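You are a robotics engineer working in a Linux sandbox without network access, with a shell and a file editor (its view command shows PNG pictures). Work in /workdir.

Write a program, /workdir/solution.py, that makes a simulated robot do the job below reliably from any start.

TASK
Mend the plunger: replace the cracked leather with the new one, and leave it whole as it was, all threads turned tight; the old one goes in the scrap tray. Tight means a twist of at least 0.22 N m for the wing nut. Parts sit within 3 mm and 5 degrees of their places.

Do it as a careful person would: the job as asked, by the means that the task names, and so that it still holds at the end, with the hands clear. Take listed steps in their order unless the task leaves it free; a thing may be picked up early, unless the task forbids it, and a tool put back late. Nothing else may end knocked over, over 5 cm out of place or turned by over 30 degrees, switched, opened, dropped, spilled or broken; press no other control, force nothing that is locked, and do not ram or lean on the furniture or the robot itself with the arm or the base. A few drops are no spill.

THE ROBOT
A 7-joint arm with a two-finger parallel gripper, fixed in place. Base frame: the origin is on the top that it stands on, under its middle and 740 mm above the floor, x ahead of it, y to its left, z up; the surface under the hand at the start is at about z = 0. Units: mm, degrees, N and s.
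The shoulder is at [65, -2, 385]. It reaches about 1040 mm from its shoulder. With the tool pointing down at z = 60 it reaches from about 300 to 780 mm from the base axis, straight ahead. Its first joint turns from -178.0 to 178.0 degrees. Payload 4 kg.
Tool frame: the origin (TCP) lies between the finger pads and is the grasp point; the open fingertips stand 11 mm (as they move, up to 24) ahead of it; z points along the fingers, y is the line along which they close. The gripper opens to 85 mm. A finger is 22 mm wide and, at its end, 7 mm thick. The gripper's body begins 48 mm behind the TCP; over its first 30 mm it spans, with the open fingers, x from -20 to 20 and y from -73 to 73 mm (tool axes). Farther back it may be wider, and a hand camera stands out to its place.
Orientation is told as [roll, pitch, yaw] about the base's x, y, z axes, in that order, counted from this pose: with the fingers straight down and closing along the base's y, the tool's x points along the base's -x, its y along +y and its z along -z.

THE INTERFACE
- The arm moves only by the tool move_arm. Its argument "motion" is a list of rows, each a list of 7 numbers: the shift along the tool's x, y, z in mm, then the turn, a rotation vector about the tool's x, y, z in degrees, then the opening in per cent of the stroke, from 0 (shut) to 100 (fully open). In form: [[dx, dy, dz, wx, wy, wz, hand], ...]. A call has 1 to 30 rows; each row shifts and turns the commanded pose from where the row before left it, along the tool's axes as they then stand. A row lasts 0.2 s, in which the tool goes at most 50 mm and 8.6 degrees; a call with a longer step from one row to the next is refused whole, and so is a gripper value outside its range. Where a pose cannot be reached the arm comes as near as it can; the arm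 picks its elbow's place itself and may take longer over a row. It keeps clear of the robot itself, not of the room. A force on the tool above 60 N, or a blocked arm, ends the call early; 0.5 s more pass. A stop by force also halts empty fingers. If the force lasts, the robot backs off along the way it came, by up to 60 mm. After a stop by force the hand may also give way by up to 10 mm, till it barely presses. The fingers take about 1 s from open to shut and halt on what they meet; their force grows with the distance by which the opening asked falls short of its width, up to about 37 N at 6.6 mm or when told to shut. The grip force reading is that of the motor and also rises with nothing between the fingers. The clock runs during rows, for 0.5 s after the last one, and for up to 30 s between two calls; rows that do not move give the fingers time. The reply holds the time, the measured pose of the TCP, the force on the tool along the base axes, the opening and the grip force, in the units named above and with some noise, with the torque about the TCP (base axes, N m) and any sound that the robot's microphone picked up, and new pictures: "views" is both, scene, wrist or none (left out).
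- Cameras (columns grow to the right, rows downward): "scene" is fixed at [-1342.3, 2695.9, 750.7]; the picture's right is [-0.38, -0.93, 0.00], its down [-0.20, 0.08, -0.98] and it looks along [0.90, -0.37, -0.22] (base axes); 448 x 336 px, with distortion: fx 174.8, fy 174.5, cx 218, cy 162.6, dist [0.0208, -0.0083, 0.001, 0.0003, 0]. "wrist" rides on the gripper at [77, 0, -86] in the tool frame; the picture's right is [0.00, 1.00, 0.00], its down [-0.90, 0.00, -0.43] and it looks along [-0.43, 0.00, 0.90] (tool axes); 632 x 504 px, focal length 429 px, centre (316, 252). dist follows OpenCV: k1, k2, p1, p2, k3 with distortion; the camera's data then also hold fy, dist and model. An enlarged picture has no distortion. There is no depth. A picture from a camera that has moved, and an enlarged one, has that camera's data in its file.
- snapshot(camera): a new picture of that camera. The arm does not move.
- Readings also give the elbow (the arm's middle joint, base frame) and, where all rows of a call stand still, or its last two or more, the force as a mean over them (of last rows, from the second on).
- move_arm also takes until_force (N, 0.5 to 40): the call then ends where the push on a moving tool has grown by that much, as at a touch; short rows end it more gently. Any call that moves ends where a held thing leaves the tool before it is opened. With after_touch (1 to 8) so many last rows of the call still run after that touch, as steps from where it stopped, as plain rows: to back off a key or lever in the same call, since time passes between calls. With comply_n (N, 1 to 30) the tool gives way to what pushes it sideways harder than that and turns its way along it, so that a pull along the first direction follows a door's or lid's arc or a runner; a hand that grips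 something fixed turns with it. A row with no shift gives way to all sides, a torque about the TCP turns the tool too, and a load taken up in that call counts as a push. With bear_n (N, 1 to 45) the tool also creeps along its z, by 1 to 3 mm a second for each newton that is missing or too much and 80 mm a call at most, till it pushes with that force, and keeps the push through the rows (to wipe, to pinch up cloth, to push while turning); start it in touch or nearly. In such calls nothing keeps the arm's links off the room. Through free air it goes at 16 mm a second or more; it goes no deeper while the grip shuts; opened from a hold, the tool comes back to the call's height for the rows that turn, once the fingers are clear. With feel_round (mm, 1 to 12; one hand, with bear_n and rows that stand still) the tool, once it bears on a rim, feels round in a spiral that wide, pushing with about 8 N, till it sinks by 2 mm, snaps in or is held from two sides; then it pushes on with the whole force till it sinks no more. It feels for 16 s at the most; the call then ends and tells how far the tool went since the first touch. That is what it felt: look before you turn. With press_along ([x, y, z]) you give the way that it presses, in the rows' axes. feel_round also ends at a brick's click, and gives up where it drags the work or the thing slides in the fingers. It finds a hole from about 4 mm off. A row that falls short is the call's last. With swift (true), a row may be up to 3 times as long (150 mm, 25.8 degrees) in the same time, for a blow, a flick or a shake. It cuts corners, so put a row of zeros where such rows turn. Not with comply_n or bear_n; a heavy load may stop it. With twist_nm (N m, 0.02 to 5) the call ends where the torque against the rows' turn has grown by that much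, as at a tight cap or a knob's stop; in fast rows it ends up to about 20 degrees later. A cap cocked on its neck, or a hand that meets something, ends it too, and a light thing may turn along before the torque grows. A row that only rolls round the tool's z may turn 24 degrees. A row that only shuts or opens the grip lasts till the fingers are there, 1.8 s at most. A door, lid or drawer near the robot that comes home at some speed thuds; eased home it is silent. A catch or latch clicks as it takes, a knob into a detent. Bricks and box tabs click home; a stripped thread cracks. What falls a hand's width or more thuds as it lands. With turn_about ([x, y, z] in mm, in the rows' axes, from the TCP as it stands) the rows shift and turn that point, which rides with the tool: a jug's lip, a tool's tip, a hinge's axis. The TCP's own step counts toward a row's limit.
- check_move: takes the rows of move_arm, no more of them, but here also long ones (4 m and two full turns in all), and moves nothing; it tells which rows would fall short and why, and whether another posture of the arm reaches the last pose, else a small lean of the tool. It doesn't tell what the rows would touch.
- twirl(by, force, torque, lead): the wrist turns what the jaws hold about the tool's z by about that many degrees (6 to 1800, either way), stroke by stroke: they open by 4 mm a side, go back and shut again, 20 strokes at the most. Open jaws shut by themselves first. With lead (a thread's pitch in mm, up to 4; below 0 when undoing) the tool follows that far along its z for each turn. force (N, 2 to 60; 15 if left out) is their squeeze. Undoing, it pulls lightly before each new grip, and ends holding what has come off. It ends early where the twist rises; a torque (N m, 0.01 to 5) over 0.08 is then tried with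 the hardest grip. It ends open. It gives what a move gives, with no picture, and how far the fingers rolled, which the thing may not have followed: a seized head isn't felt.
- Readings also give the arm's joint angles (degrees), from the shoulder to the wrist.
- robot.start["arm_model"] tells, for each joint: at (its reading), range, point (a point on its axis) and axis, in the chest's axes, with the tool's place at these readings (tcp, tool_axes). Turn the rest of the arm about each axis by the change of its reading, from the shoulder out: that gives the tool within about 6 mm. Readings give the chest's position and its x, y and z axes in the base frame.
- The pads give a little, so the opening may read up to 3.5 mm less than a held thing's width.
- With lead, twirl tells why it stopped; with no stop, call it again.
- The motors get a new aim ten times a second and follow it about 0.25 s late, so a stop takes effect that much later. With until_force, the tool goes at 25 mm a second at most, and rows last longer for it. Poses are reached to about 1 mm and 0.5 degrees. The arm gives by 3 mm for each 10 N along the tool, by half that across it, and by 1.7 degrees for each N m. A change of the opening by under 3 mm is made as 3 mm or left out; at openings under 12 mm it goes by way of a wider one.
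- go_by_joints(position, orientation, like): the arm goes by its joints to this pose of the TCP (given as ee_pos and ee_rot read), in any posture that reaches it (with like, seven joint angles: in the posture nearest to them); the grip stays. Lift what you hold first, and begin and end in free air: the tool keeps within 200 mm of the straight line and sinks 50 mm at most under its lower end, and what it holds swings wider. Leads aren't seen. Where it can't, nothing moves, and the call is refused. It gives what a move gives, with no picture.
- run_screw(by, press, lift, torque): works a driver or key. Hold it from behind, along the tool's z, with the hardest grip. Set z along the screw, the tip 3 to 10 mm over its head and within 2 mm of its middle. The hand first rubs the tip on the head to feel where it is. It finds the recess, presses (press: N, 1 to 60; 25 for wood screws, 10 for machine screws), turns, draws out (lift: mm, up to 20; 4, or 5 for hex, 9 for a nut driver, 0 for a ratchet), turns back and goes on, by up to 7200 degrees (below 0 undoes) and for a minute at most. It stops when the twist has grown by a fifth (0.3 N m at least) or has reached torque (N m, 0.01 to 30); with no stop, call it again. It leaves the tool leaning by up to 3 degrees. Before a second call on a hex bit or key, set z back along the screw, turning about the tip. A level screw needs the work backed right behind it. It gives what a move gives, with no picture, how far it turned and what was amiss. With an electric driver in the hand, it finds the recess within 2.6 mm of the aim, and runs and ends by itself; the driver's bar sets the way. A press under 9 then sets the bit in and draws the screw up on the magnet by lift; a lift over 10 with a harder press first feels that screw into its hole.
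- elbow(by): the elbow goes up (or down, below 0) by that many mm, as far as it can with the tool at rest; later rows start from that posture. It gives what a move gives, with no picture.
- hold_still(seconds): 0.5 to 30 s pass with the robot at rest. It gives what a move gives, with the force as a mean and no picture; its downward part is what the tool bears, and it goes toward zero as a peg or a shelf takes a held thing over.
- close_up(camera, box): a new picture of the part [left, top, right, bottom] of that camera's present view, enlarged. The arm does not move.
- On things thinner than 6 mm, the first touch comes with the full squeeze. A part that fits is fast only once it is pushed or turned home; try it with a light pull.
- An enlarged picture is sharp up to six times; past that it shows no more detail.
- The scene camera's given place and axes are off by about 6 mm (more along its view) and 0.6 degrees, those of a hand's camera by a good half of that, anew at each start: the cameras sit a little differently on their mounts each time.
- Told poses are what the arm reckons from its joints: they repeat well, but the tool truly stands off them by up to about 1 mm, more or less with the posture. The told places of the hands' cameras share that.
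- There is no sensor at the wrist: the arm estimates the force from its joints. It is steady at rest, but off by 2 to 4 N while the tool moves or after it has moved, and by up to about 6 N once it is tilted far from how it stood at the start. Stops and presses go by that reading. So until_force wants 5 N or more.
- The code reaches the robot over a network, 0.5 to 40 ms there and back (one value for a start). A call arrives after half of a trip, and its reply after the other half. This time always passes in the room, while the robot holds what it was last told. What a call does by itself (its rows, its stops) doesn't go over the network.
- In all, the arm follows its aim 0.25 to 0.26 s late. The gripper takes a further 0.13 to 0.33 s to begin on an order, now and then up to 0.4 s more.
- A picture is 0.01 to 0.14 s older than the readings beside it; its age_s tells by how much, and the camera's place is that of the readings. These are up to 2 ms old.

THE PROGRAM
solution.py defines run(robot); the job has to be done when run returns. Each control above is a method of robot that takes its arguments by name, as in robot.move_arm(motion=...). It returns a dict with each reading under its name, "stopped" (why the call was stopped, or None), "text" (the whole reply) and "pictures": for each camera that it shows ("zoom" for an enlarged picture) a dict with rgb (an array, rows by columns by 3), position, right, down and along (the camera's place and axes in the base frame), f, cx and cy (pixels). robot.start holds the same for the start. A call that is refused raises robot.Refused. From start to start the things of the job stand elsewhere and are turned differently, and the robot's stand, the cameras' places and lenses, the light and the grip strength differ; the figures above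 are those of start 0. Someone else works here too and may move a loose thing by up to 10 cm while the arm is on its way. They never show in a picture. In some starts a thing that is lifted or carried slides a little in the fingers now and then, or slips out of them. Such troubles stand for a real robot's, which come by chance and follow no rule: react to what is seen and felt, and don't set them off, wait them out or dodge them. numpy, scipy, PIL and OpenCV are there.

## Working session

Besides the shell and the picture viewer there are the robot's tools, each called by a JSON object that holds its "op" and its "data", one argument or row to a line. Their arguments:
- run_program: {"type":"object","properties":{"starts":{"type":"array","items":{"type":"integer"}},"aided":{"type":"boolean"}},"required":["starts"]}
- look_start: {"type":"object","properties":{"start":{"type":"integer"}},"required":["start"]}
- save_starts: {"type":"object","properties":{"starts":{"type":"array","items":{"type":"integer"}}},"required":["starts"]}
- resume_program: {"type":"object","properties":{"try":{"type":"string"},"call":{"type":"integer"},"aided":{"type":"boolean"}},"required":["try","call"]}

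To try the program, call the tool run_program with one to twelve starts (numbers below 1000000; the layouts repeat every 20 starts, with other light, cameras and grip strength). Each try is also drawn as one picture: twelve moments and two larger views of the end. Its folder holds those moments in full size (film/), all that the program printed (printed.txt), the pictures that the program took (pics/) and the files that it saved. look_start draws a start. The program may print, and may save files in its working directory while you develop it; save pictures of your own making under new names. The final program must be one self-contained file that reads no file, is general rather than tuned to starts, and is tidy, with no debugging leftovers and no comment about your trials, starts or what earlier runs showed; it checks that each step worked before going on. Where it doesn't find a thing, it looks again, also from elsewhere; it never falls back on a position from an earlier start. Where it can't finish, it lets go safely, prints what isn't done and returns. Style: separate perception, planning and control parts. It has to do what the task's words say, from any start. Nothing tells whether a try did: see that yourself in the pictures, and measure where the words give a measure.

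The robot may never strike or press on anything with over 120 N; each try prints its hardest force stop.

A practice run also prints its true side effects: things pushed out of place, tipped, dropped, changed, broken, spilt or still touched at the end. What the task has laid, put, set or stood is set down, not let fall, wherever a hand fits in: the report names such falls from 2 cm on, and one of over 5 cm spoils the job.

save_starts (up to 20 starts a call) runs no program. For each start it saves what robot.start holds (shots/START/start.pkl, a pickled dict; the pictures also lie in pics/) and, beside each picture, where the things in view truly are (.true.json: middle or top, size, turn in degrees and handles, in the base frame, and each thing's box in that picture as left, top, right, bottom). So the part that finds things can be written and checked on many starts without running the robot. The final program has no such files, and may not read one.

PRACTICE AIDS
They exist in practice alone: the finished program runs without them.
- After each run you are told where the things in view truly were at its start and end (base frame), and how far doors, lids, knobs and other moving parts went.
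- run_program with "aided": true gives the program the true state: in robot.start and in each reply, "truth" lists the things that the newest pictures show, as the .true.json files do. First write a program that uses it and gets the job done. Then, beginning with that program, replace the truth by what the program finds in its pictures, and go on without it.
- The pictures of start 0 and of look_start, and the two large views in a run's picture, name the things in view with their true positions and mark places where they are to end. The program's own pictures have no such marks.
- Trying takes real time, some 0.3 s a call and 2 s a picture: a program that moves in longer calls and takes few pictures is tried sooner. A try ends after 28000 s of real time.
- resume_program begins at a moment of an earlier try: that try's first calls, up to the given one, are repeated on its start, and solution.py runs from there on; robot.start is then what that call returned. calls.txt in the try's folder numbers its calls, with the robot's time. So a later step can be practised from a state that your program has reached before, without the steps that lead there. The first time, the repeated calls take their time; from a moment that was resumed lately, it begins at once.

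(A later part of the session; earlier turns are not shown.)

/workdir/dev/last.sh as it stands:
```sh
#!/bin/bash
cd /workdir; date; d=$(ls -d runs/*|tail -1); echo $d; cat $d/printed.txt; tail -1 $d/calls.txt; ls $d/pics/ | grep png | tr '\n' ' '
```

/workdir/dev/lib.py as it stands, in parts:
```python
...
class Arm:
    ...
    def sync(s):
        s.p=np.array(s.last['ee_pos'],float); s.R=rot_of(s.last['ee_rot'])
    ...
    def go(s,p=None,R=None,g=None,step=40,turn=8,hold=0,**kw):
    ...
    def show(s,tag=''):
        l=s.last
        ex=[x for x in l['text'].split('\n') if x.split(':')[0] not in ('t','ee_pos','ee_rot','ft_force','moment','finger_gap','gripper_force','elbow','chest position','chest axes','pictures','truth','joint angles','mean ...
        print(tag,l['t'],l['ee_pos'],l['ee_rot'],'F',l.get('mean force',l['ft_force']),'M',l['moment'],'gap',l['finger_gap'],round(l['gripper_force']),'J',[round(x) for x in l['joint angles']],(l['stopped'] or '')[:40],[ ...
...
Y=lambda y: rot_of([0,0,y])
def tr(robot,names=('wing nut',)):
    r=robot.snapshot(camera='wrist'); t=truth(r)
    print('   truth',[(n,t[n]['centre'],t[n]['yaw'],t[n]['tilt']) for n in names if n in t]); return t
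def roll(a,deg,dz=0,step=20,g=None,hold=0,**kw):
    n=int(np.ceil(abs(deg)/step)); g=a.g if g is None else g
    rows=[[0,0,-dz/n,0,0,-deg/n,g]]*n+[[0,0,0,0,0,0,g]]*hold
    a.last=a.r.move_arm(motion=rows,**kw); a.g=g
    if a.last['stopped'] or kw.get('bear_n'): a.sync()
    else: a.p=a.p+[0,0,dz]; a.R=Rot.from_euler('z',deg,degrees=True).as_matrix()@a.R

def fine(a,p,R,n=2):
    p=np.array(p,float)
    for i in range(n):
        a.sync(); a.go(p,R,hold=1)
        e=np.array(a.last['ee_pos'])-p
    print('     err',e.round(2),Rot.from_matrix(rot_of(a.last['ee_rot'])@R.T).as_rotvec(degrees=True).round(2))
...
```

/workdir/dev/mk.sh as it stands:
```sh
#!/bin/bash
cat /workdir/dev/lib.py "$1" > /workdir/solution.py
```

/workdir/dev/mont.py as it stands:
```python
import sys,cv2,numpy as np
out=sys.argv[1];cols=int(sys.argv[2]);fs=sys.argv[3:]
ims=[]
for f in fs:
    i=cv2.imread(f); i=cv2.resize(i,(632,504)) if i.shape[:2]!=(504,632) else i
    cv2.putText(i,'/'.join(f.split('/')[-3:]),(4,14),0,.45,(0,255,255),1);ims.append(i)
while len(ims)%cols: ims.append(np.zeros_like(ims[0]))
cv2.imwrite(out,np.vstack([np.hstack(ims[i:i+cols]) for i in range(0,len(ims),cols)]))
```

```bash
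/workdir/dev/last.sh
```

```text
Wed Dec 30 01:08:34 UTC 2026
runs/007_start9
 230.2 [447.0, 278.7, 219.8] [-0.3, 37.8, -150.0] F [0.7, 0.1, 1.4] M [-0.19, 0.24, 0.0] gap 85.2 0 J [50, 27, 15, 135, 4, -18, -13]  
   truth [('cracked leather', [450.0, 280.0, 85.0], 180.0, 0)]
     err [ 0.7 -0.1  0. ] [-0.3   0.06 -0.28]
 233.1 [448.1, 278.4, 98.0] [0.3, 37.8, -150.1] F [-1.2, 0.1, 2.4] M [-0.12, -0.02, -0.01] gap 85.2 0 J [49, 50, 12, 136, 0, -43, -15]  
   truth [('cracked leather', [450.0, 280.0, 85.0], 180.0, 0)]
leather 235.6 [447.6, 278.6, 99.3] [-0.1, 37.7, -150.3] F [-2.31, 1.15, 3.22] M [-0.18, -0.19, -0.1] gap 51.1 39 J [48, 50, 12, 136, 1, -43, -15]  
   truth [('cracked leather', [451.0, 280.0, 85.0], 179.0, 0)]
 up 236.7 [447.3, 278.8, 100.9] [-0.2, 37.6, -150.3] F [-2.59, 1.02, -0.8] M [0.11, -0.08, 0.12] gap 51.1 38 J [48, 50, 12, 136, 1, -42, -15]  
 up 237.8 [447.4, 278.7, 104.1] [-0.2, 37.6, -150.3] F [-2.87, 2.27, -0.52] M [-0.11, -0.09, -0.06] gap 51.1 38 J [48, 49, 12, 136, 1, -42, -15]  
 up 238.9 [447.7, 278.5, 106.5] [-0.2, 37.6, -150.3] F [-3.29, 0.39, -1.48] M [0.17, -0.18, 0.04] gap 51.1 38 J [48, 48, 12, 136, 1, -41, -15]  
 up 240.0 [447.5, 278.7, 110.0] [-0.2, 37.6, -150.3] F [-3.46, 1.31, -0.15] M [0.04, -0.05, -0.02] gap 51.1 38 J [48, 48, 12, 136, 1, -41, -15]  
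 up 241.1 [447.4, 278.7, 112.9] [-0.1, 37.7, -150.4] F [-0.54, 0.29, 1.32] M [-0.12, 0.26, -0.01] gap 51.1 39 J [48, 47, 12, 137, 1, -40, -14]  
 244.2 [448.4, 278.5, 200.2] [-0.1, 37.7, -150.3] F [-0.14, -1.41, 1.59] M [-0.05, 0.25, -0.04] gap 51.1 39 J [50, 30, 14, 136, 2, -22, -12]  
   truth [('cracked leather', [452.0, 280.0, 186.0], 179.0, 0)]
 249.8 [210.1, 280.5, 201.8] [0.0, 20.0, -135.0] F [0.6, -0.8, 0.8] M [0.23, 0.19, 0.01] gap 51.1 39 J [36, 22, -42, 144, 87, 24, -112]  
   truth [('cracked leather', [210.0, 280.0, 187.0], -167.0, 18)]
 251.0 [210.4, 280.6, 192.3] [-0.2, 20.8, -135.3] F [-0.1, -0.7, -0.2] M [0.08, 0.0, -0.13] gap 51.1 38 J [30, 28, -52, 145, 96, 32, -121]  ['out of reach, approached as far as the arm can: row 1 (row 1: joint 4 at its end (1 is at the shoulder); short by 27.0 mm and 3.0 degrees)']
   truth [('cracked leather', [210.0, 280.0, 178.0], -167.0, 17)]
down 252.5 [209.8, 280.4, 185.3] [0.2, 20.5, -134.9] F [-0.7, -0.2, 0.6] M [0.01, -0.11, -0.21] gap 51.1 39 J [19, 56, -86, 145, 92, 70, -121]  ['out of reach, approached as far as the arm can: row 3 (row 3: joint 4 at its end (1 is at the shoulder); short by 5.0 mm and 0.0 degrees)']
   truth [('cracked leather', [209.0, 280.0, 171.0], -167.0, 17)]
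   truth [('cracked leather', [207.0, 279.0, 14.0], -172.0, 0)]
   truth [('new leather', [513.0, 434.0, 10.0], -55.0, 0)]
     err [ 0.2  0.2 -0.3] [-0.19  0.01 -0.12]
 263.1 [510.6, 432.7, 24.7] [0.2, 37.9, -150.0] F [0.5, -1.1, 1.0] M [0.1, 0.32, 0.24] gap 85.2 0 J [16, 83, -56, 103, 135, 61, -111]  
   truth [('new leather', [513.0, 434.0, 10.0], -55.0, 0)]
new 265.7 [510.5, 433.3, 25.5] [0.0, 37.9, -149.7] F [0.52, -0.47, 1.12] M [0.08, 0.22, 0.02] gap 51.1 37 J [16, 82, -56, 103, 135, 61, -111]  
   truth [('new leather', [514.0, 435.0, 10.0], -54.0, 0)]
 267.6 [510.0, 433.1, 199.7] [0.1, 37.9, -149.7] F [0.62, -1.73, 2.19] M [0.19, 0.26, 0.14] gap 51.1 37 J [12, 62, -66, 105, 110, 59, -97]  
   truth [('new leather', [513.0, 434.0, 184.0], -54.0, 0)]
     err [-0.3  0.2  0.2] [0.25 0.03 0.08]
 270.3 [447.1, 278.7, 190.2] [-0.3, 38.1, -150.1] F [0.1, -0.9, 1.8] M [0.05, 0.21, 0.02] gap 51.1 37 J [-5, 58, -69, 135, 122, 62, -114]  
   truth [('new leather', [450.0, 280.0, 174.0], -55.0, 0)]
down 272.4 [447.3, 279.0, 164.2] [-0.3, 38.1, -150.1] F [-1.1, -0.4, 1.1] M [-0.01, -0.05, -0.01] gap 51.1 37 J [-4, 62, -66, 135, 128, 65, -117] stopped in row 8: the force on the tool  
   truth [('new leather', [451.0, 280.0, 149.0], -54.0, 0)]
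184 272.4 s snapshot
175_wrist.png 180_wrist.png 182_wrist.png 190_wrist.png 191_zoom.png 194_wrist.png 196_wrist.png 198_wrist.png 202_wrist.png 207_wrist.png 210_wrist.png 212_wrist.png 214_wrist.png 217_wrist.png 218_zoom.png 220_wrist.png 
```

```bash
cd /workdir; d=runs/007_start9/pics; python3 dev/mont.py dev/m.png 3 $d/175_wrist.png $d/182_wrist.png $d/191_zoom.png $d/210_wrist.png $d/218_zoom.png $d/220_wrist.png
```

```text
(no output)
```

View /workdir/dev/m.png

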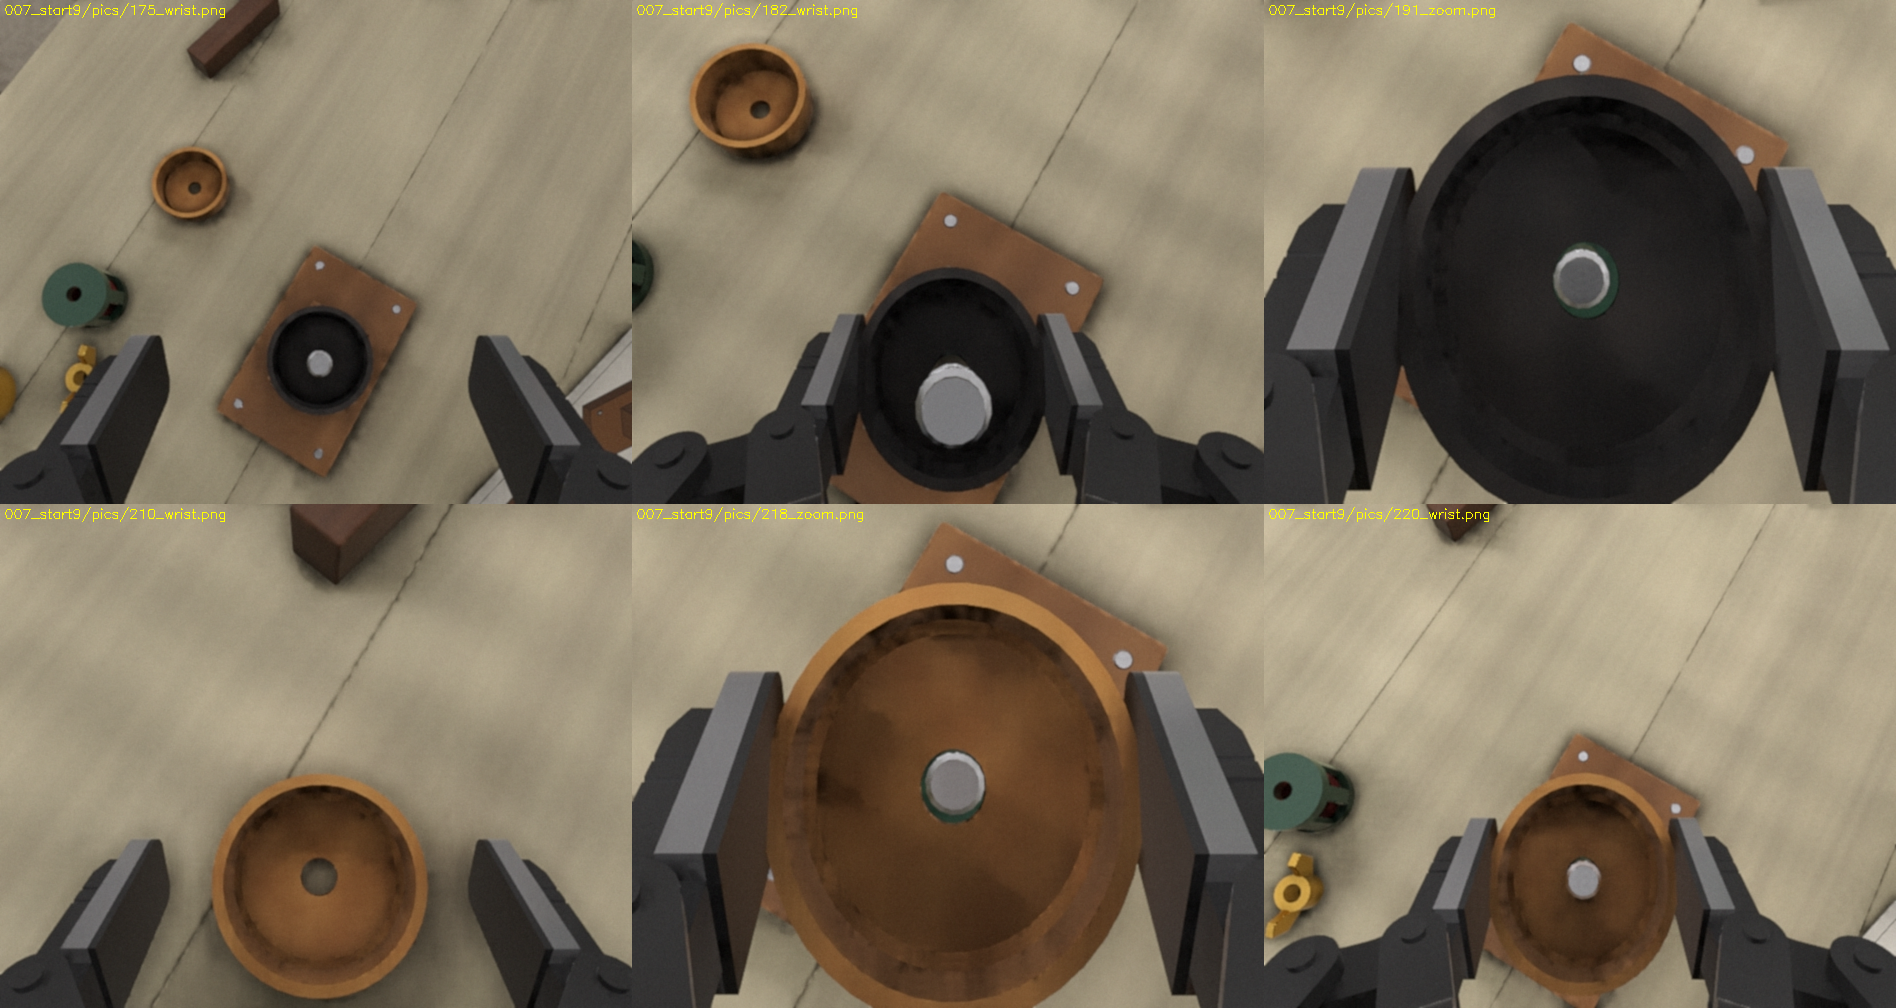

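```bash
cd /workdir; cat > dev/e6.py <<'EOF'
def run(robot):
    a=Arm(robot); a.g=0
    P=np.array([450,280,0.]); N=('new leather',)
    a.go(g=55/.852,hold=3);a.show('light')
    for k in range(17):
        a.go(a.p+[0,0,-4],hold=2);a.show(' dn')
    tr(robot,N)
    a.go(g=90,hold=2);a.go(a.p+[0,0,130]);tr(robot,N)
    r=robot.go_by_joints(position=[400,400,250],orientation=[0,0,-150],like=[45,30,0,95,0,55,0]);a.last=r;a.sync();a.show()
    for name,Q,zg,zb in (('brass ring',[300,480,0],39,79),('valve cage',[400.6,449.5,0],31,107)):
        Q=np.array(Q,float)
        a.go(Q+[0,0,150],Y(-150),g=80);fine(a,Q+[0,0,zg],Y(-150));a.go(g=0,hold=2);a.show(name)
        a.go(Q+[0,0,220]);a.go(P+[0,0,220]);fine(a,P+[0,0,zg+163],Y(-150));tr(robot,(name,))
        for k in range(4): a.go(a.p+[0,0,-3],hold=2);a.show(' dn')
        for k in range(3):
            a.go(P+[0,0,zg+zb-4],until_force=7,step=5);a.show('down');tr(robot,(name,))
            if a.last['ee_pos'][2]<zg+zb+2: break
        a.go(g=80,hold=2);a.go(a.p+[0,0,110]);tr(robot,A)
    Q=np.array([350,420,0.])
    a.go(Q+[0,0,200],Y(-161),g=60);fine(a,Q+[0,0,26],Y(-161));a.go(g=0,hold=2);a.show('nut')
    a.go(Q+[0,0,220]);a.go(P+[0,0,220],Y(-60));fine(a,P+[0,0,190],Y(-60));tr(robot)
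    robot.close_up(camera='wrist',box=[236,280,396,408])
    for k in range(14): a.go(a.p+[0,0,-1],hold=2);a.show(' dn')
    tr(robot)
EOF
dev/mk.sh dev/e6.py
```

```text
(no output)
```

{"op": "resume_program", "data": {
  "try": "runs/007_start9",
  "call": 184,
  "aided": true
}}

```text
start 9: the program ran to its end; ended at 377 s after 92 calls; force stops 0; side effects: plunger nut is still touched; plunger cup old was dropped, not set down; picture: runs/008_start9/film.png
truly, at the start (base frame, mm): new leather middle [513.0, 434.0, 10.0], turned -55.0 degrees; brass ring middle [450.0, 280.0, 93.0], turned 180.0 degrees; valve cage middle [450.0, 280.0, 125.0], turned 180.0 degrees; wing nut middle [450.0, 280.0, 155.0], turned 180.0 degrees; cracked leather middle [450.0, 280.0, 85.0], turned 180.0 degrees; leaflet middle [480.0, 19.0, 133.0], turned 162.0 degrees
truly, at the end (base frame, mm): new leather middle [450.0, 279.0, 85.0], turned -49.0 degrees; brass ring middle [450.0, 280.0, 93.0], turned -180.0 degrees; valve cage middle [450.0, 280.0, 125.0], turned -180.0 degrees; wing nut middle [450.0, 280.0, 164.0], turned -62.0 degrees; leaflet middle [480.0, 19.0, 133.0], turned 162.0 degrees; scrap tray middle [210.0, 280.0, 13.0], turned 180.0 degrees
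alve cage', [450.0, 280.0, 125.0], -180.0, 0), ('brass ring', [450.0, 280.0, 93.0], -180.0, 0), ('cracked leather', [207.0, 279.0, 14.0], -172.0, 0), ('new leather', [450.0, 279.0, 85.0], -49.0, 0)]
     err [-0.2  0.2 -0.4] [-0.03 -0.22 -0.  ]
nut 355.1 [349.8, 420.2, 25.5] [0.1, 0.2, -161.0] F [-0.38, -1.28, 1.21] M [0.17, 0.18, -0.12] gap 20.9 42 J [62, 58, 10, 93, -16, 30, -23]  
     err [ 0.   0.5 -0.2] [0.21 0.24 0.  ]
   truth [('wing nut', [450.0, 280.0, 176.0], -60.0, 1)]
 dn 363.0 [449.8, 280.1, 188.5] [-0.1, 0.3, -60.0] F [1.29, 0.23, 0.38] M [0.06, 0.13, 0.05] gap 20.9 42 J [28, 38, -11, 97, 9, 46, 76]  
 dn 364.1 [449.9, 280.5, 187.6] [-0.1, 0.3, -60.0] F [1.52, 0.21, -0.69] M [0.1, 0.16, 0.05] gap 20.9 42 J [28, 38, -11, 97, 9, 46, 76]  
 dn 365.2 [450.0, 280.5, 187.7] [-0.1, 0.3, -60.0] F [1.62, 0.23, -1.27] M [0.1, 0.14, 0.06] gap 20.9 42 J [28, 38, -11, 97, 9, 46, 76]  
 dn 366.3 [450.3, 280.6, 185.9] [-0.1, 0.3, -60.0] F [1.6, -0.09, -0.66] M [0.07, 0.09, 0.13] gap 20.9 42 J [28, 39, -11, 97, 9, 46, 76]  
 dn 367.4 [450.1, 280.4, 184.9] [-0.1, 0.3, -60.0] F [2.3, -0.13, -0.34] M [0.1, 0.13, 0.06] gap 20.9 42 J [28, 39, -11, 97, 10, 46, 76]  
 dn 368.5 [450.5, 280.4, 183.8] [-0.1, 0.3, -60.0] F [1.38, 0.1, -0.08] M [-0.01, -0.01, 0.06] gap 20.9 42 J [28, 39, -11, 97, 10, 45, 76]  
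 dn 369.6 [450.2, 280.3, 182.5] [-0.1, 0.3, -60.0] F [0.57, 1.52, -0.61] M [-0.2, -0.04, 0.08] gap 20.9 42 J [28, 39, -11, 97, 10, 45, 76]  
 dn 370.7 [450.2, 280.3, 182.5] [-0.1, 0.3, -60.0] F [0.51, 1.73, -0.7] M [-0.21, -0.01, 0.06] gap 20.9 42 J [28, 39, -11, 97, 10, 45, 76]  
 dn 371.8 [450.6, 280.2, 181.4] [-0.1, 0.3, -60.0] F [0.92, 0.83, 0.39] M [-0.1, 0.07, -0.01] gap 20.9 42 J [28, 39, -11, 97, 10, 45, 76]  
 dn 372.9 [450.2, 280.2, 180.2] [-0.1, 0.3, -60.0] F [1.82, 0.53, 0.52] M [0.04, 0.21, -0.07] gap 20.9 42 J [28, 39, -11, 97, 10, 45, 76]  
 dn 374.1 [450.4, 280.4, 179.3] [-0.1, 0.3, -60.0] F [1.03, 1.05, 0.4] M [-0.07, 0.21, -0.09] gap 20.9 42 J [28, 39, -11, 97, 10, 45, 76]  
 dn 375.2 [450.1, 280.0, 177.8] [-0.1, 0.3, -60.0] F [0.68, 0.74, 0.58] M [0.03, 0.27, -0.04] gap 20.9 42 J [28, 39, -11, 97, 10, 44, 76]  
 dn 376.3 [450.1, 280.0, 177.8] [0.0, 0.3, -60.0] F [2.29, -0.46, 1.22] M [-0.02, 0.3, -0.06] gap 20.9 42 J [28, 39, -11, 97, 10, 44, 76]  
 dn 377.4 [450.1, 280.0, 177.8] [0.0, 0.3, -60.0] F [2.08, -0.95, 3.24] M [-0.02, 0.32, -0.04] gap 20.9 42 J [28, 39, -11, 97, 10, 44, 76]  
   truth [('wing nut', [450.0, 280.0, 164.0], -62.0, 0)]
```

```bash
/workdir/dev/last.sh | cut -c1-170
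```

```text
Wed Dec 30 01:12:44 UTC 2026
runs/008_start9
light 274.1 [447.8, 278.8, 164.4] [-0.3, 38.1, -150.1] F [-0.84, -0.07, 0.45] M [0.0, -0.07, 0.0] gap 55.2 0 J [-4, 62, -66, 135, 128, 65, -117]  
 dn 275.2 [447.7, 279.0, 159.9] [-0.3, 38.1, -150.1] F [0.48, 1.07, 0.66] M [-0.23, 0.11, -0.1] gap 55.2 0 J [-3, 63, -66, 135, 128, 65, -117]  
 dn 276.3 [447.6, 278.9, 156.8] [-0.3, 38.1, -150.1] F [-0.57, 0.96, 1.51] M [-0.29, 0.06, -0.1] gap 55.2 0 J [-3, 64, -65, 135, 129, 66, -117]  
 dn 277.4 [447.1, 278.0, 152.5] [-0.3, 38.1, -150.1] F [0.2, -1.21, 3.36] M [0.08, 0.28, 0.14] gap 55.2 0 J [-3, 64, -65, 136, 130, 66, -118]  
 dn 278.5 [446.8, 278.9, 148.2] [-0.3, 38.1, -150.1] F [-0.04, -0.63, 2.21] M [0.16, 0.07, 0.04] gap 55.2 0 J [-3, 65, -64, 136, 131, 67, -118]  
 dn 279.6 [447.1, 278.7, 144.5] [-0.3, 38.1, -150.1] F [-0.23, -0.32, 1.68] M [0.1, 0.04, 0.05] gap 55.2 0 J [-2, 66, -64, 136, 132, 67, -118]  
 dn 280.8 [447.1, 278.6, 140.1] [-0.3, 38.1, -150.1] F [-1.13, 0.16, 2.33] M [-0.02, -0.15, -0.04] gap 55.2 0 J [-2, 66, -64, 136, 132, 67, -119]  
 dn 281.9 [447.0, 278.8, 136.3] [-0.3, 38.1, -150.1] F [-0.26, -1.38, 1.43] M [0.21, -0.13, 0.0] gap 55.2 0 J [-2, 67, -63, 136, 133, 68, -119]  
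 dn 283.0 [447.3, 278.7, 132.3] [-0.3, 38.1, -150.1] F [-0.01, -0.48, 2.58] M [0.04, 0.07, -0.04] gap 55.2 0 J [-2, 68, -63, 136, 134, 68, -119]  
 dn 284.1 [447.1, 278.6, 128.3] [-0.3, 38.1, -150.1] F [0.3, -0.75, 1.54] M [0.12, 0.24, -0.01] gap 55.2 0 J [-2, 68, -62, 135, 134, 68, -119]  
 dn 285.2 [447.1, 278.1, 125.0] [-0.3, 38.1, -150.1] F [0.12, -1.14, 1.93] M [0.21, 0.31, -0.01] gap 55.2 0 J [-2, 69, -62, 135, 135, 69, -120]  
 dn 286.3 [446.3, 278.8, 120.7] [-0.3, 38.1, -150.1] F [0.75, -0.74, 2.74] M [0.08, 0.51, -0.06] gap 55.2 0 J [-1, 70, -61, 135, 136, 69, -120]  
 dn 287.4 [446.3, 277.9, 116.2] [-0.3, 38.1, -150.1] F [1.51, 0.24, 1.27] M [0.07, 0.44, -0.07] gap 55.2 0 J [-1, 70, -61, 136, 137, 70, -120]  
 dn 288.5 [447.1, 278.5, 113.7] [-0.2, 38.2, -150.1] F [1.01, 0.22, 5.57] M [0.01, 0.45, -0.11] gap 55.9 3 J [-1, 71, -61, 135, 137, 70, -120]  
 dn 289.4 [447.2, 278.0, 109.8] [-0.3, 38.2, -150.2] F [2.34, -1.94, 4.38] M [0.21, 0.48, 0.25] gap 55.9 3 J [-1, 72, -60, 135, 138, 70, -120] stopped in row 3: the held 
 dn 290.5 [447.3, 277.8, 106.1] [-0.2, 38.1, -150.2] F [0.43, -1.81, 4.02] M [0.16, 0.36, 0.15] gap 55.9 2 J [-1, 72, -60, 135, 138, 71, -120]  
 dn 291.6 [447.1, 277.8, 102.5] [-0.3, 38.1, -150.1] F [1.51, -1.81, 3.48] M [0.22, 0.48, 0.22] gap 55.9 3 J [-1, 73, -60, 135, 139, 71, -121]  
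 dn 292.7 [447.2, 277.8, 98.1] [-0.3, 38.1, -150.1] F [1.63, -1.4, 3.22] M [0.13, 0.33, 0.08] gap 55.9 2 J [-1, 74, -59, 135, 140, 71, -121]  
   truth [('new leather', [450.0, 279.0, 85.0], -49.0, 0)]
   truth [('new leather', [450.0, 279.0, 85.0], -49.0, 0)]
 302.9 [399.8, 399.7, 250.2] [0.2, 0.1, -150.0] F [0.4, -0.5, -1.1] M [-0.04, 0.1, -0.23] gap 76.8 0 J [58, 37, 14, 84, -10, 60, -12]  
     err [-0.6  0.   0.2] [0.17 0.1  0.1 ]
brass ring 308.5 [299.4, 480.4, 39.4] [0.1, 0.2, -149.9] F [0.63, 0.72, 0.31] M [-0.15, 0.15, -0.04] gap 44.9 41 J [69, 58, 10, 88, -14, 35, -23]  
     err [ 0.4  0.4 -0.2] [ 0.21  0.24 -0.4 ]
   truth [('brass ring', [451.0, 280.0, 176.0], 180.0, 1)]
 dn 314.9 [450.5, 280.3, 198.6] [-0.3, -0.1, -150.4] F [-0.11, 0.32, -1.43] M [0.06, 0.04, -0.04] gap 44.9 41 J [44, 37, 13, 97, -11, 48, 4]  
 dn 316.0 [450.2, 279.8, 195.8] [-0.3, -0.1, -150.4] F [-0.33, -0.15, -2.17] M [0.17, 0.04, -0.02] gap 44.9 41 J [44, 37, 13, 97, -11, 47, 4]  
 dn 317.1 [450.6, 280.0, 193.1] [-0.3, -0.1, -150.4] F [0.72, 0.66, -2.56] M [0.02, 0.24, -0.03] gap 44.9 41 J [44, 37, 13, 97, -11, 47, 4]  
 dn 318.2 [450.8, 280.2, 189.7] [-0.3, -0.1, -150.4] F [-0.9, 1.52, -1.93] M [-0.28, -0.02, 0.02] gap 44.9 41 J [44, 38, 13, 97, -11, 46, 4]  
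down 319.7 [450.7, 280.2, 178.0] [-0.3, -0.1, -150.4] F [1.2, -0.9, -1.5] M [0.17, 0.36, 0.08] gap 44.9 41 J [43, 39, 13, 98, -12, 45, 4] stopped in row 5: the force on t
   truth [('brass ring', [451.0, 280.0, 153.0], 179.0, 1)]
down 320.6 [450.7, 280.3, 178.0] [-0.3, -0.1, -150.4] F [0.4, -0.8, -0.2] M [0.22, 0.15, 0.08] gap 44.9 41 J [43, 39, 12, 98, -12, 45, 4] stopped in row 2: the force on t
   truth [('brass ring', [451.0, 280.0, 153.0], 180.0, 1)]
down 321.7 [450.7, 280.3, 178.0] [-0.3, -0.1, -150.4] F [-0.7, -0.2, -0.2] M [0.1, 0.04, 0.0] gap 44.9 41 J [43, 39, 12, 98, -12, 45, 4] stopped in row 2: the force on th
   truth [('brass ring', [451.0, 280.0, 153.0], 180.0, 1)]
   truth [('wing nut', [350.0, 420.0, 12.0], -161.0, 0), ('valve cage', [401.0, 449.0, 18.0], -180.0, 0), ('brass ring', [450.0, 280.0, 93.0], -180.0, 0), ('cracked leath
     err [0.6 0.5 0. ] [ 0.1  -0.17 -0.2 ]
valve cage 330.5 [401.2, 449.9, 30.9] [0.0, 0.2, -150.2] F [0.84, -0.06, 0.6] M [-0.04, 0.31, -0.15] gap 44.4 41 J [58, 61, 10, 81, -14, 39, -13]  
     err [-0.5  0.4 -0.2] [-0.19  0.12  0.3 ]
   truth [('valve cage', [449.0, 280.0, 181.0], -179.0, 0)]
 dn 336.4 [449.9, 280.8, 191.1] [0.1, -0.2, -149.7] F [1.05, 0.31, -0.99] M [-0.17, 0.23, -0.18] gap 44.4 42 J [43, 38, 12, 97, -10, 47, 3]  
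 dn 337.5 [449.9, 280.8, 187.8] [0.1, -0.2, -149.7] F [0.37, 0.5, -1.04] M [-0.19, 0.04, -0.15] gap 44.4 41 J [43, 38, 12, 97, -10, 46, 3]  
 dn 338.6 [449.6, 280.6, 184.9] [0.1, -0.2, -149.7] F [0.47, 0.81, -0.5] M [-0.23, 0.05, -0.29] gap 44.4 41 J [43, 38, 11, 97, -10, 46, 3]  
 dn 339.8 [450.0, 280.8, 181.7] [0.1, -0.2, -149.7] F [0.06, -0.62, -0.97] M [0.02, -0.01, -0.16] gap 44.4 41 J [43, 38, 11, 98, -10, 45, 3]  
down 342.4 [449.9, 281.1, 140.7] [-0.1, 0.2, -149.7] F [0.5, 0.6, 1.3] M [-0.12, 0.23, -0.07] gap 44.4 41 J [43, 42, 11, 99, -12, 39, 5] stopped in row 10: the force on t
   truth [('valve cage', [449.0, 280.0, 128.0], -179.0, 0)]
down 343.5 [449.9, 280.9, 140.7] [-0.1, 0.2, -149.7] F [0.2, 0.8, 1.2] M [-0.16, 0.18, -0.09] gap 44.4 41 J [43, 42, 11, 99, -12, 39, 5] stopped in row 2: the force on th
   truth [('valve cage', [449.0, 280.0, 128.0], -179.0, 0)]
down 344.6 [449.9, 280.9, 140.7] [-0.1, 0.2, -149.7] F [0.0, 0.8, 1.0] M [-0.21, 0.16, -0.11] gap 44.4 41 J [43, 42, 11, 99, -12, 39, 5] stopped in row 2: the force on th
   truth [('valve cage', [449.0, 280.0, 128.0], -179.0, 0)]
   truth [('wing nut', [350.0, 420.0, 12.0], -161.0, 0), ('valve cage', [450.0, 280.0, 125.0], -180.0, 0), ('brass ring', [450.0, 280.0, 93.0], -180.0, 0), ('cracked leat
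     err [-0.2  0.2 -0.4] [-0.03 -0.22 -0.  ]
nut 355.1 [349.8, 420.2, 25.5] [0.1, 0.2, -161.0] F [-0.38, -1.28, 1.21] M [0.17, 0.18, -0.12] gap 20.9 42 J [62, 58, 10, 93, -16, 30, -23]  
     err [ 0.   0.5 -0.2] [0.21 0.24 0.  ]
   truth [('wing nut', [450.0, 280.0, 176.0], -60.0, 1)]
 dn 363.0 [449.8, 280.1, 188.5] [-0.1, 0.3, -60.0] F [1.29, 0.23, 0.38] M [0.06, 0.13, 0.05] gap 20.9 42 J [28, 38, -11, 97, 9, 46, 76]  
 dn 364.1 [449.9, 280.5, 187.6] [-0.1, 0.3, -60.0] F [1.52, 0.21, -0.69] M [0.1, 0.16, 0.05] gap 20.9 42 J [28, 38, -11, 97, 9, 46, 76]  
 dn 365.2 [450.0, 280.5, 187.7] [-0.1, 0.3, -60.0] F [1.62, 0.23, -1.27] M [0.1, 0.14, 0.06] gap 20.9 42 J [28, 38, -11, 97, 9, 46, 76]  
 dn 366.3 [450.3, 280.6, 185.9] [-0.1, 0.3, -60.0] F [1.6, -0.09, -0.66] M [0.07, 0.09, 0.13] gap 20.9 42 J [28, 39, -11, 97, 9, 46, 76]  
 dn 367.4 [450.1, 280.4, 184.9] [-0.1, 0.3, -60.0] F [2.3, -0.13, -0.34] M [0.1, 0.13, 0.06] gap 20.9 42 J [28, 39, -11, 97, 10, 46, 76]  
 dn 368.5 [450.5, 280.4, 183.8] [-0.1, 0.3, -60.0] F [1.38, 0.1, -0.08] M [-0.01, -0.01, 0.06] gap 20.9 42 J [28, 39, -11, 97, 10, 45, 76]  
 dn 369.6 [450.2, 280.3, 182.5] [-0.1, 0.3, -60.0] F [0.57, 1.52, -0.61] M [-0.2, -0.04, 0.08] gap 20.9 42 J [28, 39, -11, 97, 10, 45, 76]  
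 dn 370.7 [450.2, 280.3, 182.5] [-0.1, 0.3, -60.0] F [0.51, 1.73, -0.7] M [-0.21, -0.01, 0.06] gap 20.9 42 J [28, 39, -11, 97, 10, 45, 76]  
 dn 371.8 [450.6, 280.2, 181.4] [-0.1, 0.3, -60.0] F [0.92, 0.83, 0.39] M [-0.1, 0.07, -0.01] gap 20.9 42 J [28, 39, -11, 97, 10, 45, 76]  
 dn 372.9 [450.2, 280.2, 180.2] [-0.1, 0.3, -60.0] F [1.82, 0.53, 0.52] M [0.04, 0.21, -0.07] gap 20.9 42 J [28, 39, -11, 97, 10, 45, 76]  
 dn 374.1 [450.4, 280.4, 179.3] [-0.1, 0.3, -60.0] F [1.03, 1.05, 0.4] M [-0.07, 0.21, -0.09] gap 20.9 42 J [28, 39, -11, 97, 10, 45, 76]  
 dn 375.2 [450.1, 280.0, 177.8] [-0.1, 0.3, -60.0] F [0.68, 0.74, 0.58] M [0.03, 0.27, -0.04] gap 20.9 42 J [28, 39, -11, 97, 10, 44, 76]  
 dn 376.3 [450.1, 280.0, 177.8] [0.0, 0.3, -60.0] F [2.29, -0.46, 1.22] M [-0.02, 0.3, -0.06] gap 20.9 42 J [28, 39, -11, 97, 10, 44, 76]  
 dn 377.4 [450.1, 280.0, 177.8] [0.0, 0.3, -60.0] F [2.08, -0.95, 3.24] M [-0.02, 0.32, -0.04] gap 20.9 42 J [28, 39, -11, 97, 10, 44, 76]  
   truth [('wing nut', [450.0, 280.0, 164.0], -62.0, 0)]
276 377.4 s snapshot
222_wrist.png 242_wrist.png 245_wrist.png 256_wrist.png 263_wrist.png 265_wrist.png 267_wrist.png 270_wrist.png 279_wrist.png 286_wrist.png 288_wrist.png 290_wrist.png 29
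```

```bash
cd /workdir; cat > dev/e7.py <<'EOF'
def run(robot):
    a=Arm(robot); a.g=0
    P=np.array([450,280,0.]); z=177.5
    for s in range(14):
        roll(a,-180,-.75,step=20,twist_nm=0.2);a.show('turn');z-=.75
        if a.last['stopped']: break
        if s<2:
            a.go(a.p+[0,0,4],hold=1);a.show('  pull');tr(robot);a.go(a.p+[0,0,-4])
        a.go(g=65);roll(a,180,step=23);a.sync();a.go(P+[0,0,z],Y(-60));a.go(g=0);a.show('grip')
    tr(robot)
    robot.hold_still(seconds=1)
    for k in range(20):
        roll(a,-3,hold=3);a.show(' t')
        if k%4==3: tr(robot)
EOF
dev/mk.sh dev/e7.py
```

```text
(no output)
```

{"op": "resume_program", "data": {
  "try": "runs/008_start9",
  "call": 276,
  "aided": true
}}

```text
start 9: the program ran to its end; ended at 411 s after 28 calls; force stops 0; side effects: plunger nut is still touched; plunger cup old was dropped, not set down; picture: runs/009_start9/film.png
truly, at the start (base frame, mm): new leather middle [513.0, 434.0, 10.0], turned -55.0 degrees; brass ring middle [450.0, 280.0, 93.0], turned 180.0 degrees; valve cage middle [450.0, 280.0, 125.0], turned 180.0 degrees; wing nut middle [450.0, 280.0, 155.0], turned 180.0 degrees; cracked leather middle [450.0, 280.0, 85.0], turned 180.0 degrees; leaflet middle [480.0, 19.0, 133.0], turned 162.0 degrees
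truly, at the end (base frame, mm): new leather middle [450.0, 279.0, 85.0], turned -49.0 degrees; brass ring middle [451.0, 280.0, 93.0], turned -179.0 degrees; valve cage middle [449.0, 280.0, 125.0], turned -180.0 degrees; wing nut middle [450.0, 280.0, 163.0], turned 78.0 degrees; leaflet middle [480.0, 19.0, 133.0], turned 162.0 degrees; scrap tray middle [210.0, 280.0, 13.0], turned 180.0 degrees; press block middle [650.0, 480.0, 11.0], turned 168.0 degrees
1.0 [450.7, 279.3, 175.4] [-0.3, -0.7, 123.3] F [0.54, 0.57, 0.21] M [-0.19, 0.18, -0.08] gap 20.9 42 J [70, 52, 61, 100, -52, 62, -48]  
 t 392.3 [450.7, 279.3, 175.4] [-0.3, -0.7, 120.2] F [1.26, 0.36, 1.03] M [-0.09, 0.35, -0.11] gap 20.9 42 J [71, 52, 62, 100, -53, 62, -50]  
 t 393.6 [450.6, 279.3, 175.4] [-0.3, -0.7, 117.5] F [0.21, 1.09, 0.53] M [-0.24, 0.2, -0.11] gap 20.9 42 J [71, 52, 62, 100, -53, 62, -53]  
 t 394.9 [450.6, 279.3, 175.3] [-0.2, -0.7, 114.4] F [0.66, 1.55, 1.19] M [-0.4, 0.18, -0.12] gap 20.9 42 J [71, 53, 63, 100, -54, 63, -56]  
   truth [('wing nut', [450.0, 280.0, 163.0], 114.0, 0)]
 t 396.2 [450.6, 279.3, 175.3] [-0.1, -0.6, 111.3] F [0.08, 1.38, 0.79] M [-0.29, 0.02, -0.04] gap 20.9 42 J [72, 54, 64, 99, -54, 64, -58]  
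 t 397.5 [450.6, 279.3, 175.3] [-0.1, -0.6, 108.6] F [-0.27, 1.63, -0.07] M [-0.35, 0.09, -0.01] gap 20.9 41 J [72, 54, 64, 100, -55, 64, -61]  
 t 398.9 [450.5, 279.3, 175.3] [-0.1, -0.6, 105.5] F [-0.31, -1.02, -0.62] M [-0.03, 0.18, -0.03] gap 20.9 42 J [72, 54, 65, 100, -55, 64, -63]  
 t 400.2 [450.5, 279.3, 175.3] [-0.1, -0.6, 102.4] F [0.83, 0.56, 0.06] M [-0.23, 0.35, -0.06] gap 20.9 42 J [72, 54, 65, 100, -56, 65, -66]  
   truth [('wing nut', [450.0, 280.0, 163.0], 102.0, 0)]
 t 401.5 [450.4, 279.3, 175.3] [-0.1, -0.6, 99.2] F [0.49, 1.89, -0.76] M [-0.44, 0.33, -0.12] gap 20.9 42 J [72, 55, 66, 100, -56, 65, -69]  
 t 402.8 [450.4, 279.2, 175.3] [0.0, -0.7, 96.2] F [0.24, 0.52, -0.35] M [-0.18, 0.14, -0.1] gap 20.9 42 J [73, 55, 66, 100, -56, 65, -72]  
 t 404.1 [450.4, 279.2, 175.3] [0.0, -0.7, 93.3] F [-0.17, 0.45, 1.57] M [-0.14, 0.18, -0.18] gap 20.9 42 J [73, 55, 67, 100, -57, 66, -74]  
 t 405.4 [450.4, 279.3, 175.2] [0.1, -0.6, 90.5] F [-2.0, -1.34, 2.79] M [-0.21, 0.13, 0.04] gap 20.9 41 J [73, 56, 67, 100, -57, 66, -77]  
   truth [('wing nut', [450.0, 280.0, 163.0], 90.0, 0)]
 t 406.8 [450.2, 279.2, 175.2] [0.0, -0.6, 87.5] F [-1.61, -1.51, 1.49] M [-0.16, 0.16, 0.02] gap 20.9 42 J [73, 56, 68, 100, -58, 67, -80]  
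 t 408.1 [450.2, 279.2, 175.2] [0.2, -0.7, 84.2] F [-2.49, -2.41, 1.17] M [-0.06, 0.01, 0.07] gap 20.9 41 J [74, 56, 69, 100, -58, 67, -82]  
 t 409.4 [450.2, 279.2, 175.2] [0.1, -0.6, 81.2] F [-1.46, -0.49, -0.41] M [-0.3, 0.28, 0.15] gap 20.9 42 J [74, 57, 69, 100, -59, 68, -85]  
 t 410.7 [450.1, 279.2, 175.2] [0.1, -0.6, 78.2] F [-1.04, -2.46, 0.8] M [0.03, 0.35, 0.17] gap 20.9 42 J [74, 57, 70, 100, -59, 68, -88]  
   truth [('wing nut', [450.0, 280.0, 163.0], 78.0, 0)]
```

```bash
/workdir/dev/last.sh | cut -c1-230; tail -32 /workdir/runs/009_start9/calls.txt | head -8
```

```text
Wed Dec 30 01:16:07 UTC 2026
runs/009_start9
turn 382.9 [450.9, 279.5, 175.5] [-0.1, -0.6, 138.2] F [0.1, -0.7, 1.8] M [0.01, 0.28, 0.03] gap 20.9 42 J [69, 51, 59, 99, -50, 60, -34] stopped in row 9: the torque grew by the 
   truth [('wing nut', [450.0, 280.0, 163.0], 138.0, 0)]
 t 385.7 [450.8, 279.4, 175.4] [-0.3, -0.7, 135.4] F [1.98, 0.52, 1.13] M [-0.19, 0.74, -0.02] gap 20.9 42 J [70, 51, 59, 99, -51, 60, -37]  
 t 387.0 [450.8, 279.4, 175.4] [-0.3, -0.7, 132.4] F [0.39, -0.03, 1.18] M [-0.04, 0.37, 0.07] gap 20.9 42 J [70, 51, 60, 99, -51, 61, -39]  
 t 388.3 [450.8, 279.4, 175.4] [-0.3, -0.7, 129.4] F [1.1, 1.27, -0.16] M [-0.27, 0.43, -0.02] gap 20.9 42 J [70, 52, 60, 99, -52, 61, -42]  
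 t 389.6 [450.8, 279.4, 175.4] [-0.3, -0.7, 126.3] F [0.77, 0.42, 0.14] M [-0.13, 0.29, -0.01] gap 20.9 41 J [70, 52, 61, 99, -52, 62, -45]  
   truth [('wing nut', [450.0, 280.0, 163.0], 126.0, 0)]
 t 391.0 [450.7, 279.3, 175.4] [-0.3, -0.7, 123.3] F [0.54, 0.57, 0.21] M [-0.19, 0.18, -0.08] gap 20.9 42 J [70, 52, 61, 100, -52, 62, -48]  
 t 392.3 [450.7, 279.3, 175.4] [-0.3, -0.7, 120.2] F [1.26, 0.36, 1.03] M [-0.09, 0.35, -0.11] gap 20.9 42 J [71, 52, 62, 100, -53, 62, -50]  
 t 393.6 [450.6, 279.3, 175.4] [-0.3, -0.7, 117.5] F [0.21, 1.09, 0.53] M [-0.24, 0.2, -0.11] gap 20.9 42 J [71, 52, 62, 100, -53, 62, -53]  
 t 394.9 [450.6, 279.3, 175.3] [-0.2, -0.7, 114.4] F [0.66, 1.55, 1.19] M [-0.4, 0.18, -0.12] gap 20.9 42 J [71, 53, 63, 100, -54, 63, -56]  
   truth [('wing nut', [450.0, 280.0, 163.0], 114.0, 0)]
 t 396.2 [450.6, 279.3, 175.3] [-0.1, -0.6, 111.3] F [0.08, 1.38, 0.79] M [-0.29, 0.02, -0.04] gap 20.9 42 J [72, 54, 64, 99, -54, 64, -58]  
 t 397.5 [450.6, 279.3, 175.3] [-0.1, -0.6, 108.6] F [-0.27, 1.63, -0.07] M [-0.35, 0.09, -0.01] gap 20.9 41 J [72, 54, 64, 100, -55, 64, -61]  
 t 398.9 [450.5, 279.3, 175.3] [-0.1, -0.6, 105.5] F [-0.31, -1.02, -0.62] M [-0.03, 0.18, -0.03] gap 20.9 42 J [72, 54, 65, 100, -55, 64, -63]  
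 t 400.2 [450.5, 279.3, 175.3] [-0.1, -0.6, 102.4] F [0.83, 0.56, 0.06] M [-0.23, 0.35, -0.06] gap 20.9 42 J [72, 54, 65, 100, -56, 65, -66]  
   truth [('wing nut', [450.0, 280.0, 163.0], 102.0, 0)]
 t 401.5 [450.4, 279.3, 175.3] [-0.1, -0.6, 99.2] F [0.49, 1.89, -0.76] M [-0.44, 0.33, -0.12] gap 20.9 42 J [72, 55, 66, 100, -56, 65, -69]  
 t 402.8 [450.4, 279.2, 175.3] [0.0, -0.7, 96.2] F [0.24, 0.52, -0.35] M [-0.18, 0.14, -0.1] gap 20.9 42 J [73, 55, 66, 100, -56, 65, -72]  
 t 404.1 [450.4, 279.2, 175.3] [0.0, -0.7, 93.3] F [-0.17, 0.45, 1.57] M [-0.14, 0.18, -0.18] gap 20.9 42 J [73, 55, 67, 100, -57, 66, -74]  
 t 405.4 [450.4, 279.3, 175.2] [0.1, -0.6, 90.5] F [-2.0, -1.34, 2.79] M [-0.21, 0.13, 0.04] gap 20.9 41 J [73, 56, 67, 100, -57, 66, -77]  
   truth [('wing nut', [450.0, 280.0, 163.0], 90.0, 0)]
 t 406.8 [450.2, 279.2, 175.2] [0.0, -0.6, 87.5] F [-1.61, -1.51, 1.49] M [-0.16, 0.16, 0.02] gap 20.9 42 J [73, 56, 68, 100, -58, 67, -80]  
 t 408.1 [450.2, 279.2, 175.2] [0.2, -0.7, 84.2] F [-2.49, -2.41, 1.17] M [-0.06, 0.01, 0.07] gap 20.9 41 J [74, 56, 69, 100, -58, 67, -82]  
 t 409.4 [450.2, 279.2, 175.2] [0.1, -0.6, 81.2] F [-1.46, -0.49, -0.41] M [-0.3, 0.28, 0.15] gap 20.9 42 J [74, 57, 69, 100, -59, 68, -85]  
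 t 410.7 [450.1, 279.2, 175.2] [0.1, -0.6, 78.2] F [-1.04, -2.46, 0.8] M [0.03, 0.35, 0.17] gap 20.9 42 J [74, 57, 70, 100, -59, 68, -88]  
   truth [('wing nut', [450.0, 280.0, 163.0], 78.0, 0)]
304 410.7 s snapshot
322_wrist.png 324_wrist.png 330_wrist.png 335_wrist.png 341_wrist.png 346_wrist.png 351_wrist.png 
273 376.6 s move_arm
274 377.7 s move_arm
275 378.8 s move_arm
276 378.8 s snapshot
277 382.9 s move_arm
278 382.9 s snapshot
279 384.4 s hold_still
280 385.7 s move_arm
```

```bash
cd /workdir; cat > dev/e8.py <<'EOF'
def run(robot):
    a=Arm(robot); a.g=0
    P=np.array([450,280,0.]); z=176.5
    a.go(a.p+[0,0,4],hold=1);a.show('  pull');tr(robot);a.go(a.p+[0,0,-4])
    for s in range(14):
        a.go(g=65);roll(a,180,step=23);a.sync();a.go(P+[0,0,z],Y(-102));a.go(g=0);a.show('grip')
        if s>=9: tr(robot)
        roll(a,-180,-.75,step=20 if s<9 else 8,twist_nm=0.45);a.show('turn');z-=.75
        if a.last['stopped']: break
    tr(robot)
    for k in range(24):
        roll(a,-3,hold=3);a.show(' t')
        if k%3==2: tr(robot)
EOF
dev/mk.sh dev/e8.py
```

```text
(no output)
```

{"op": "resume_program", "data": {
  "try": "runs/009_start9",
  "call": 304,
  "aided": true
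}}

```text
start 9: the program ran to its end; ended at 556 s after 93 calls; force stops 0; side effects: plunger nut is still touched; plunger cup old was dropped, not set down; picture: runs/010_start9/film.png
truly, at the start (base frame, mm): new leather middle [513.0, 434.0, 10.0], turned -55.0 degrees; brass ring middle [450.0, 280.0, 93.0], turned 180.0 degrees; valve cage middle [450.0, 280.0, 125.0], turned 180.0 degrees; wing nut middle [450.0, 280.0, 155.0], turned 180.0 degrees; cracked leather middle [450.0, 280.0, 85.0], turned 180.0 degrees; leaflet middle [480.0, 19.0, 133.0], turned 162.0 degrees
truly, at the end (base frame, mm): new leather middle [450.0, 279.0, 85.0], turned -49.0 degrees; brass ring middle [451.0, 280.0, 93.0], turned -180.0 degrees; valve cage middle [450.0, 279.0, 125.0], turned 180.0 degrees; wing nut middle [450.0, 280.0, 155.0], turned -99.0 degrees; leaflet middle [480.0, 19.0, 133.0], turned 162.0 degrees; scrap tray middle [210.0, 280.0, 13.0], turned 180.0 degrees; press block middle [650.0, 480.0, 11.0], turned 168.0 degrees
, 0.13] gap 20.9 42 J [13, 46, -37, 97, 35, 49, -159]  
   truth [('wing nut', [450.0, 280.0, 155.0], -74.0, 0)]
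 t 537.5 [450.1, 280.7, 168.0] [-0.1, -0.2, 82.9] F [1.09, 1.22, 0.22] M [-0.35, 0.13, 0.38] gap 20.9 42 J [13, 46, -36, 97, 34, 48, -162]  
 t 538.9 [450.2, 280.7, 167.9] [0.0, -0.2, 79.7] F [2.53, 0.38, 1.36] M [-0.12, 0.54, 0.03] gap 20.9 42 J [15, 45, -33, 97, 31, 47, -162]  
 t 540.2 [450.2, 280.8, 167.9] [0.0, -0.2, 76.5] F [1.73, 0.19, 0.59] M [-0.34, 0.26, -0.11] gap 20.9 42 J [16, 44, -30, 97, 29, 47, -164]  
   truth [('wing nut', [450.0, 280.0, 155.0], -74.0, 0)]
 t 541.5 [450.2, 280.6, 167.9] [0.0, -0.2, 73.6] F [1.01, 0.78, -0.04] M [-0.31, 0.33, 0.04] gap 20.9 42 J [18, 43, -28, 97, 26, 46, -165]  
 t 542.8 [450.2, 280.4, 167.9] [0.0, -0.2, 71.0] F [1.78, 0.97, 2.05] M [-0.68, 0.0, 0.11] gap 20.9 42 J [20, 43, -25, 97, 24, 45, -165]  
 t 544.1 [450.1, 280.3, 167.9] [0.0, -0.2, 68.7] F [0.55, -0.48, -0.23] M [-0.06, 0.22, 0.85] gap 21.1 41 J [20, 42, -24, 98, 23, 45, -167]  
   truth [('wing nut', [450.0, 280.0, 155.0], -76.0, 0)]
 t 545.5 [450.1, 280.3, 167.9] [-0.1, -0.2, 65.8] F [1.64, -0.69, -0.22] M [-0.66, -0.14, 0.68] gap 21.1 42 J [22, 42, -22, 98, 21, 44, -168]  
 t 546.8 [450.1, 280.3, 167.9] [-0.1, -0.1, 62.4] F [2.88, -0.76, 2.05] M [0.21, 0.32, 0.85] gap 21.1 42 J [24, 41, -18, 98, 18, 44, -168]  
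 t 548.1 [450.1, 280.3, 167.9] [-0.1, -0.1, 60.1] F [2.38, -1.5, 1.14] M [-0.16, 0.22, 1.01] gap 21.6 42 J [25, 41, -16, 98, 15, 44, -169]  
   truth [('wing nut', [450.0, 280.0, 155.0], -84.0, 0)]
 t 549.4 [450.1, 280.3, 167.8] [-0.1, 0.0, 57.2] F [2.04, 0.21, 1.65] M [-0.73, 0.08, 0.92] gap 21.6 42 J [27, 41, -13, 98, 13, 43, -170]  
 t 550.7 [450.1, 280.3, 167.8] [-0.1, 0.0, 54.4] F [0.66, -1.67, 1.51] M [0.58, 0.18, 1.22] gap 21.6 42 J [28, 40, -11, 98, 11, 43, -170]  
 t 552.0 [450.2, 280.3, 167.8] [-0.1, 0.0, 51.6] F [1.26, -1.42, 0.89] M [-0.34, -0.01, 1.23] gap 22.1 41 J [30, 40, -9, 98, 8, 43, -171]  
   truth [('wing nut', [450.0, 280.0, 155.0], -92.0, 0)]
 t 553.4 [450.1, 280.4, 167.8] [-0.2, 0.0, 48.8] F [3.1, -2.31, 0.63] M [0.07, 0.15, 1.51] gap 22.1 42 J [32, 40, -6, 98, 6, 42, -172]  
 t 554.7 [450.2, 280.4, 167.8] [-0.2, 0.1, 45.8] F [1.53, -1.44, 0.93] M [0.6, 0.12, 1.41] gap 22.1 42 J [32, 40, -5, 98, 5, 43, -174]  
 t 556.0 [450.2, 280.4, 167.8] [-0.3, 0.1, 43.1] F [3.5, -2.75, 0.82] M [-0.59, 0.08, 1.35] gap 22.1 42 J [35, 40, -1, 98, 1, 42, -174]  
   truth [('wing nut', [450.0, 280.0, 155.0], -99.0, 0)]
```

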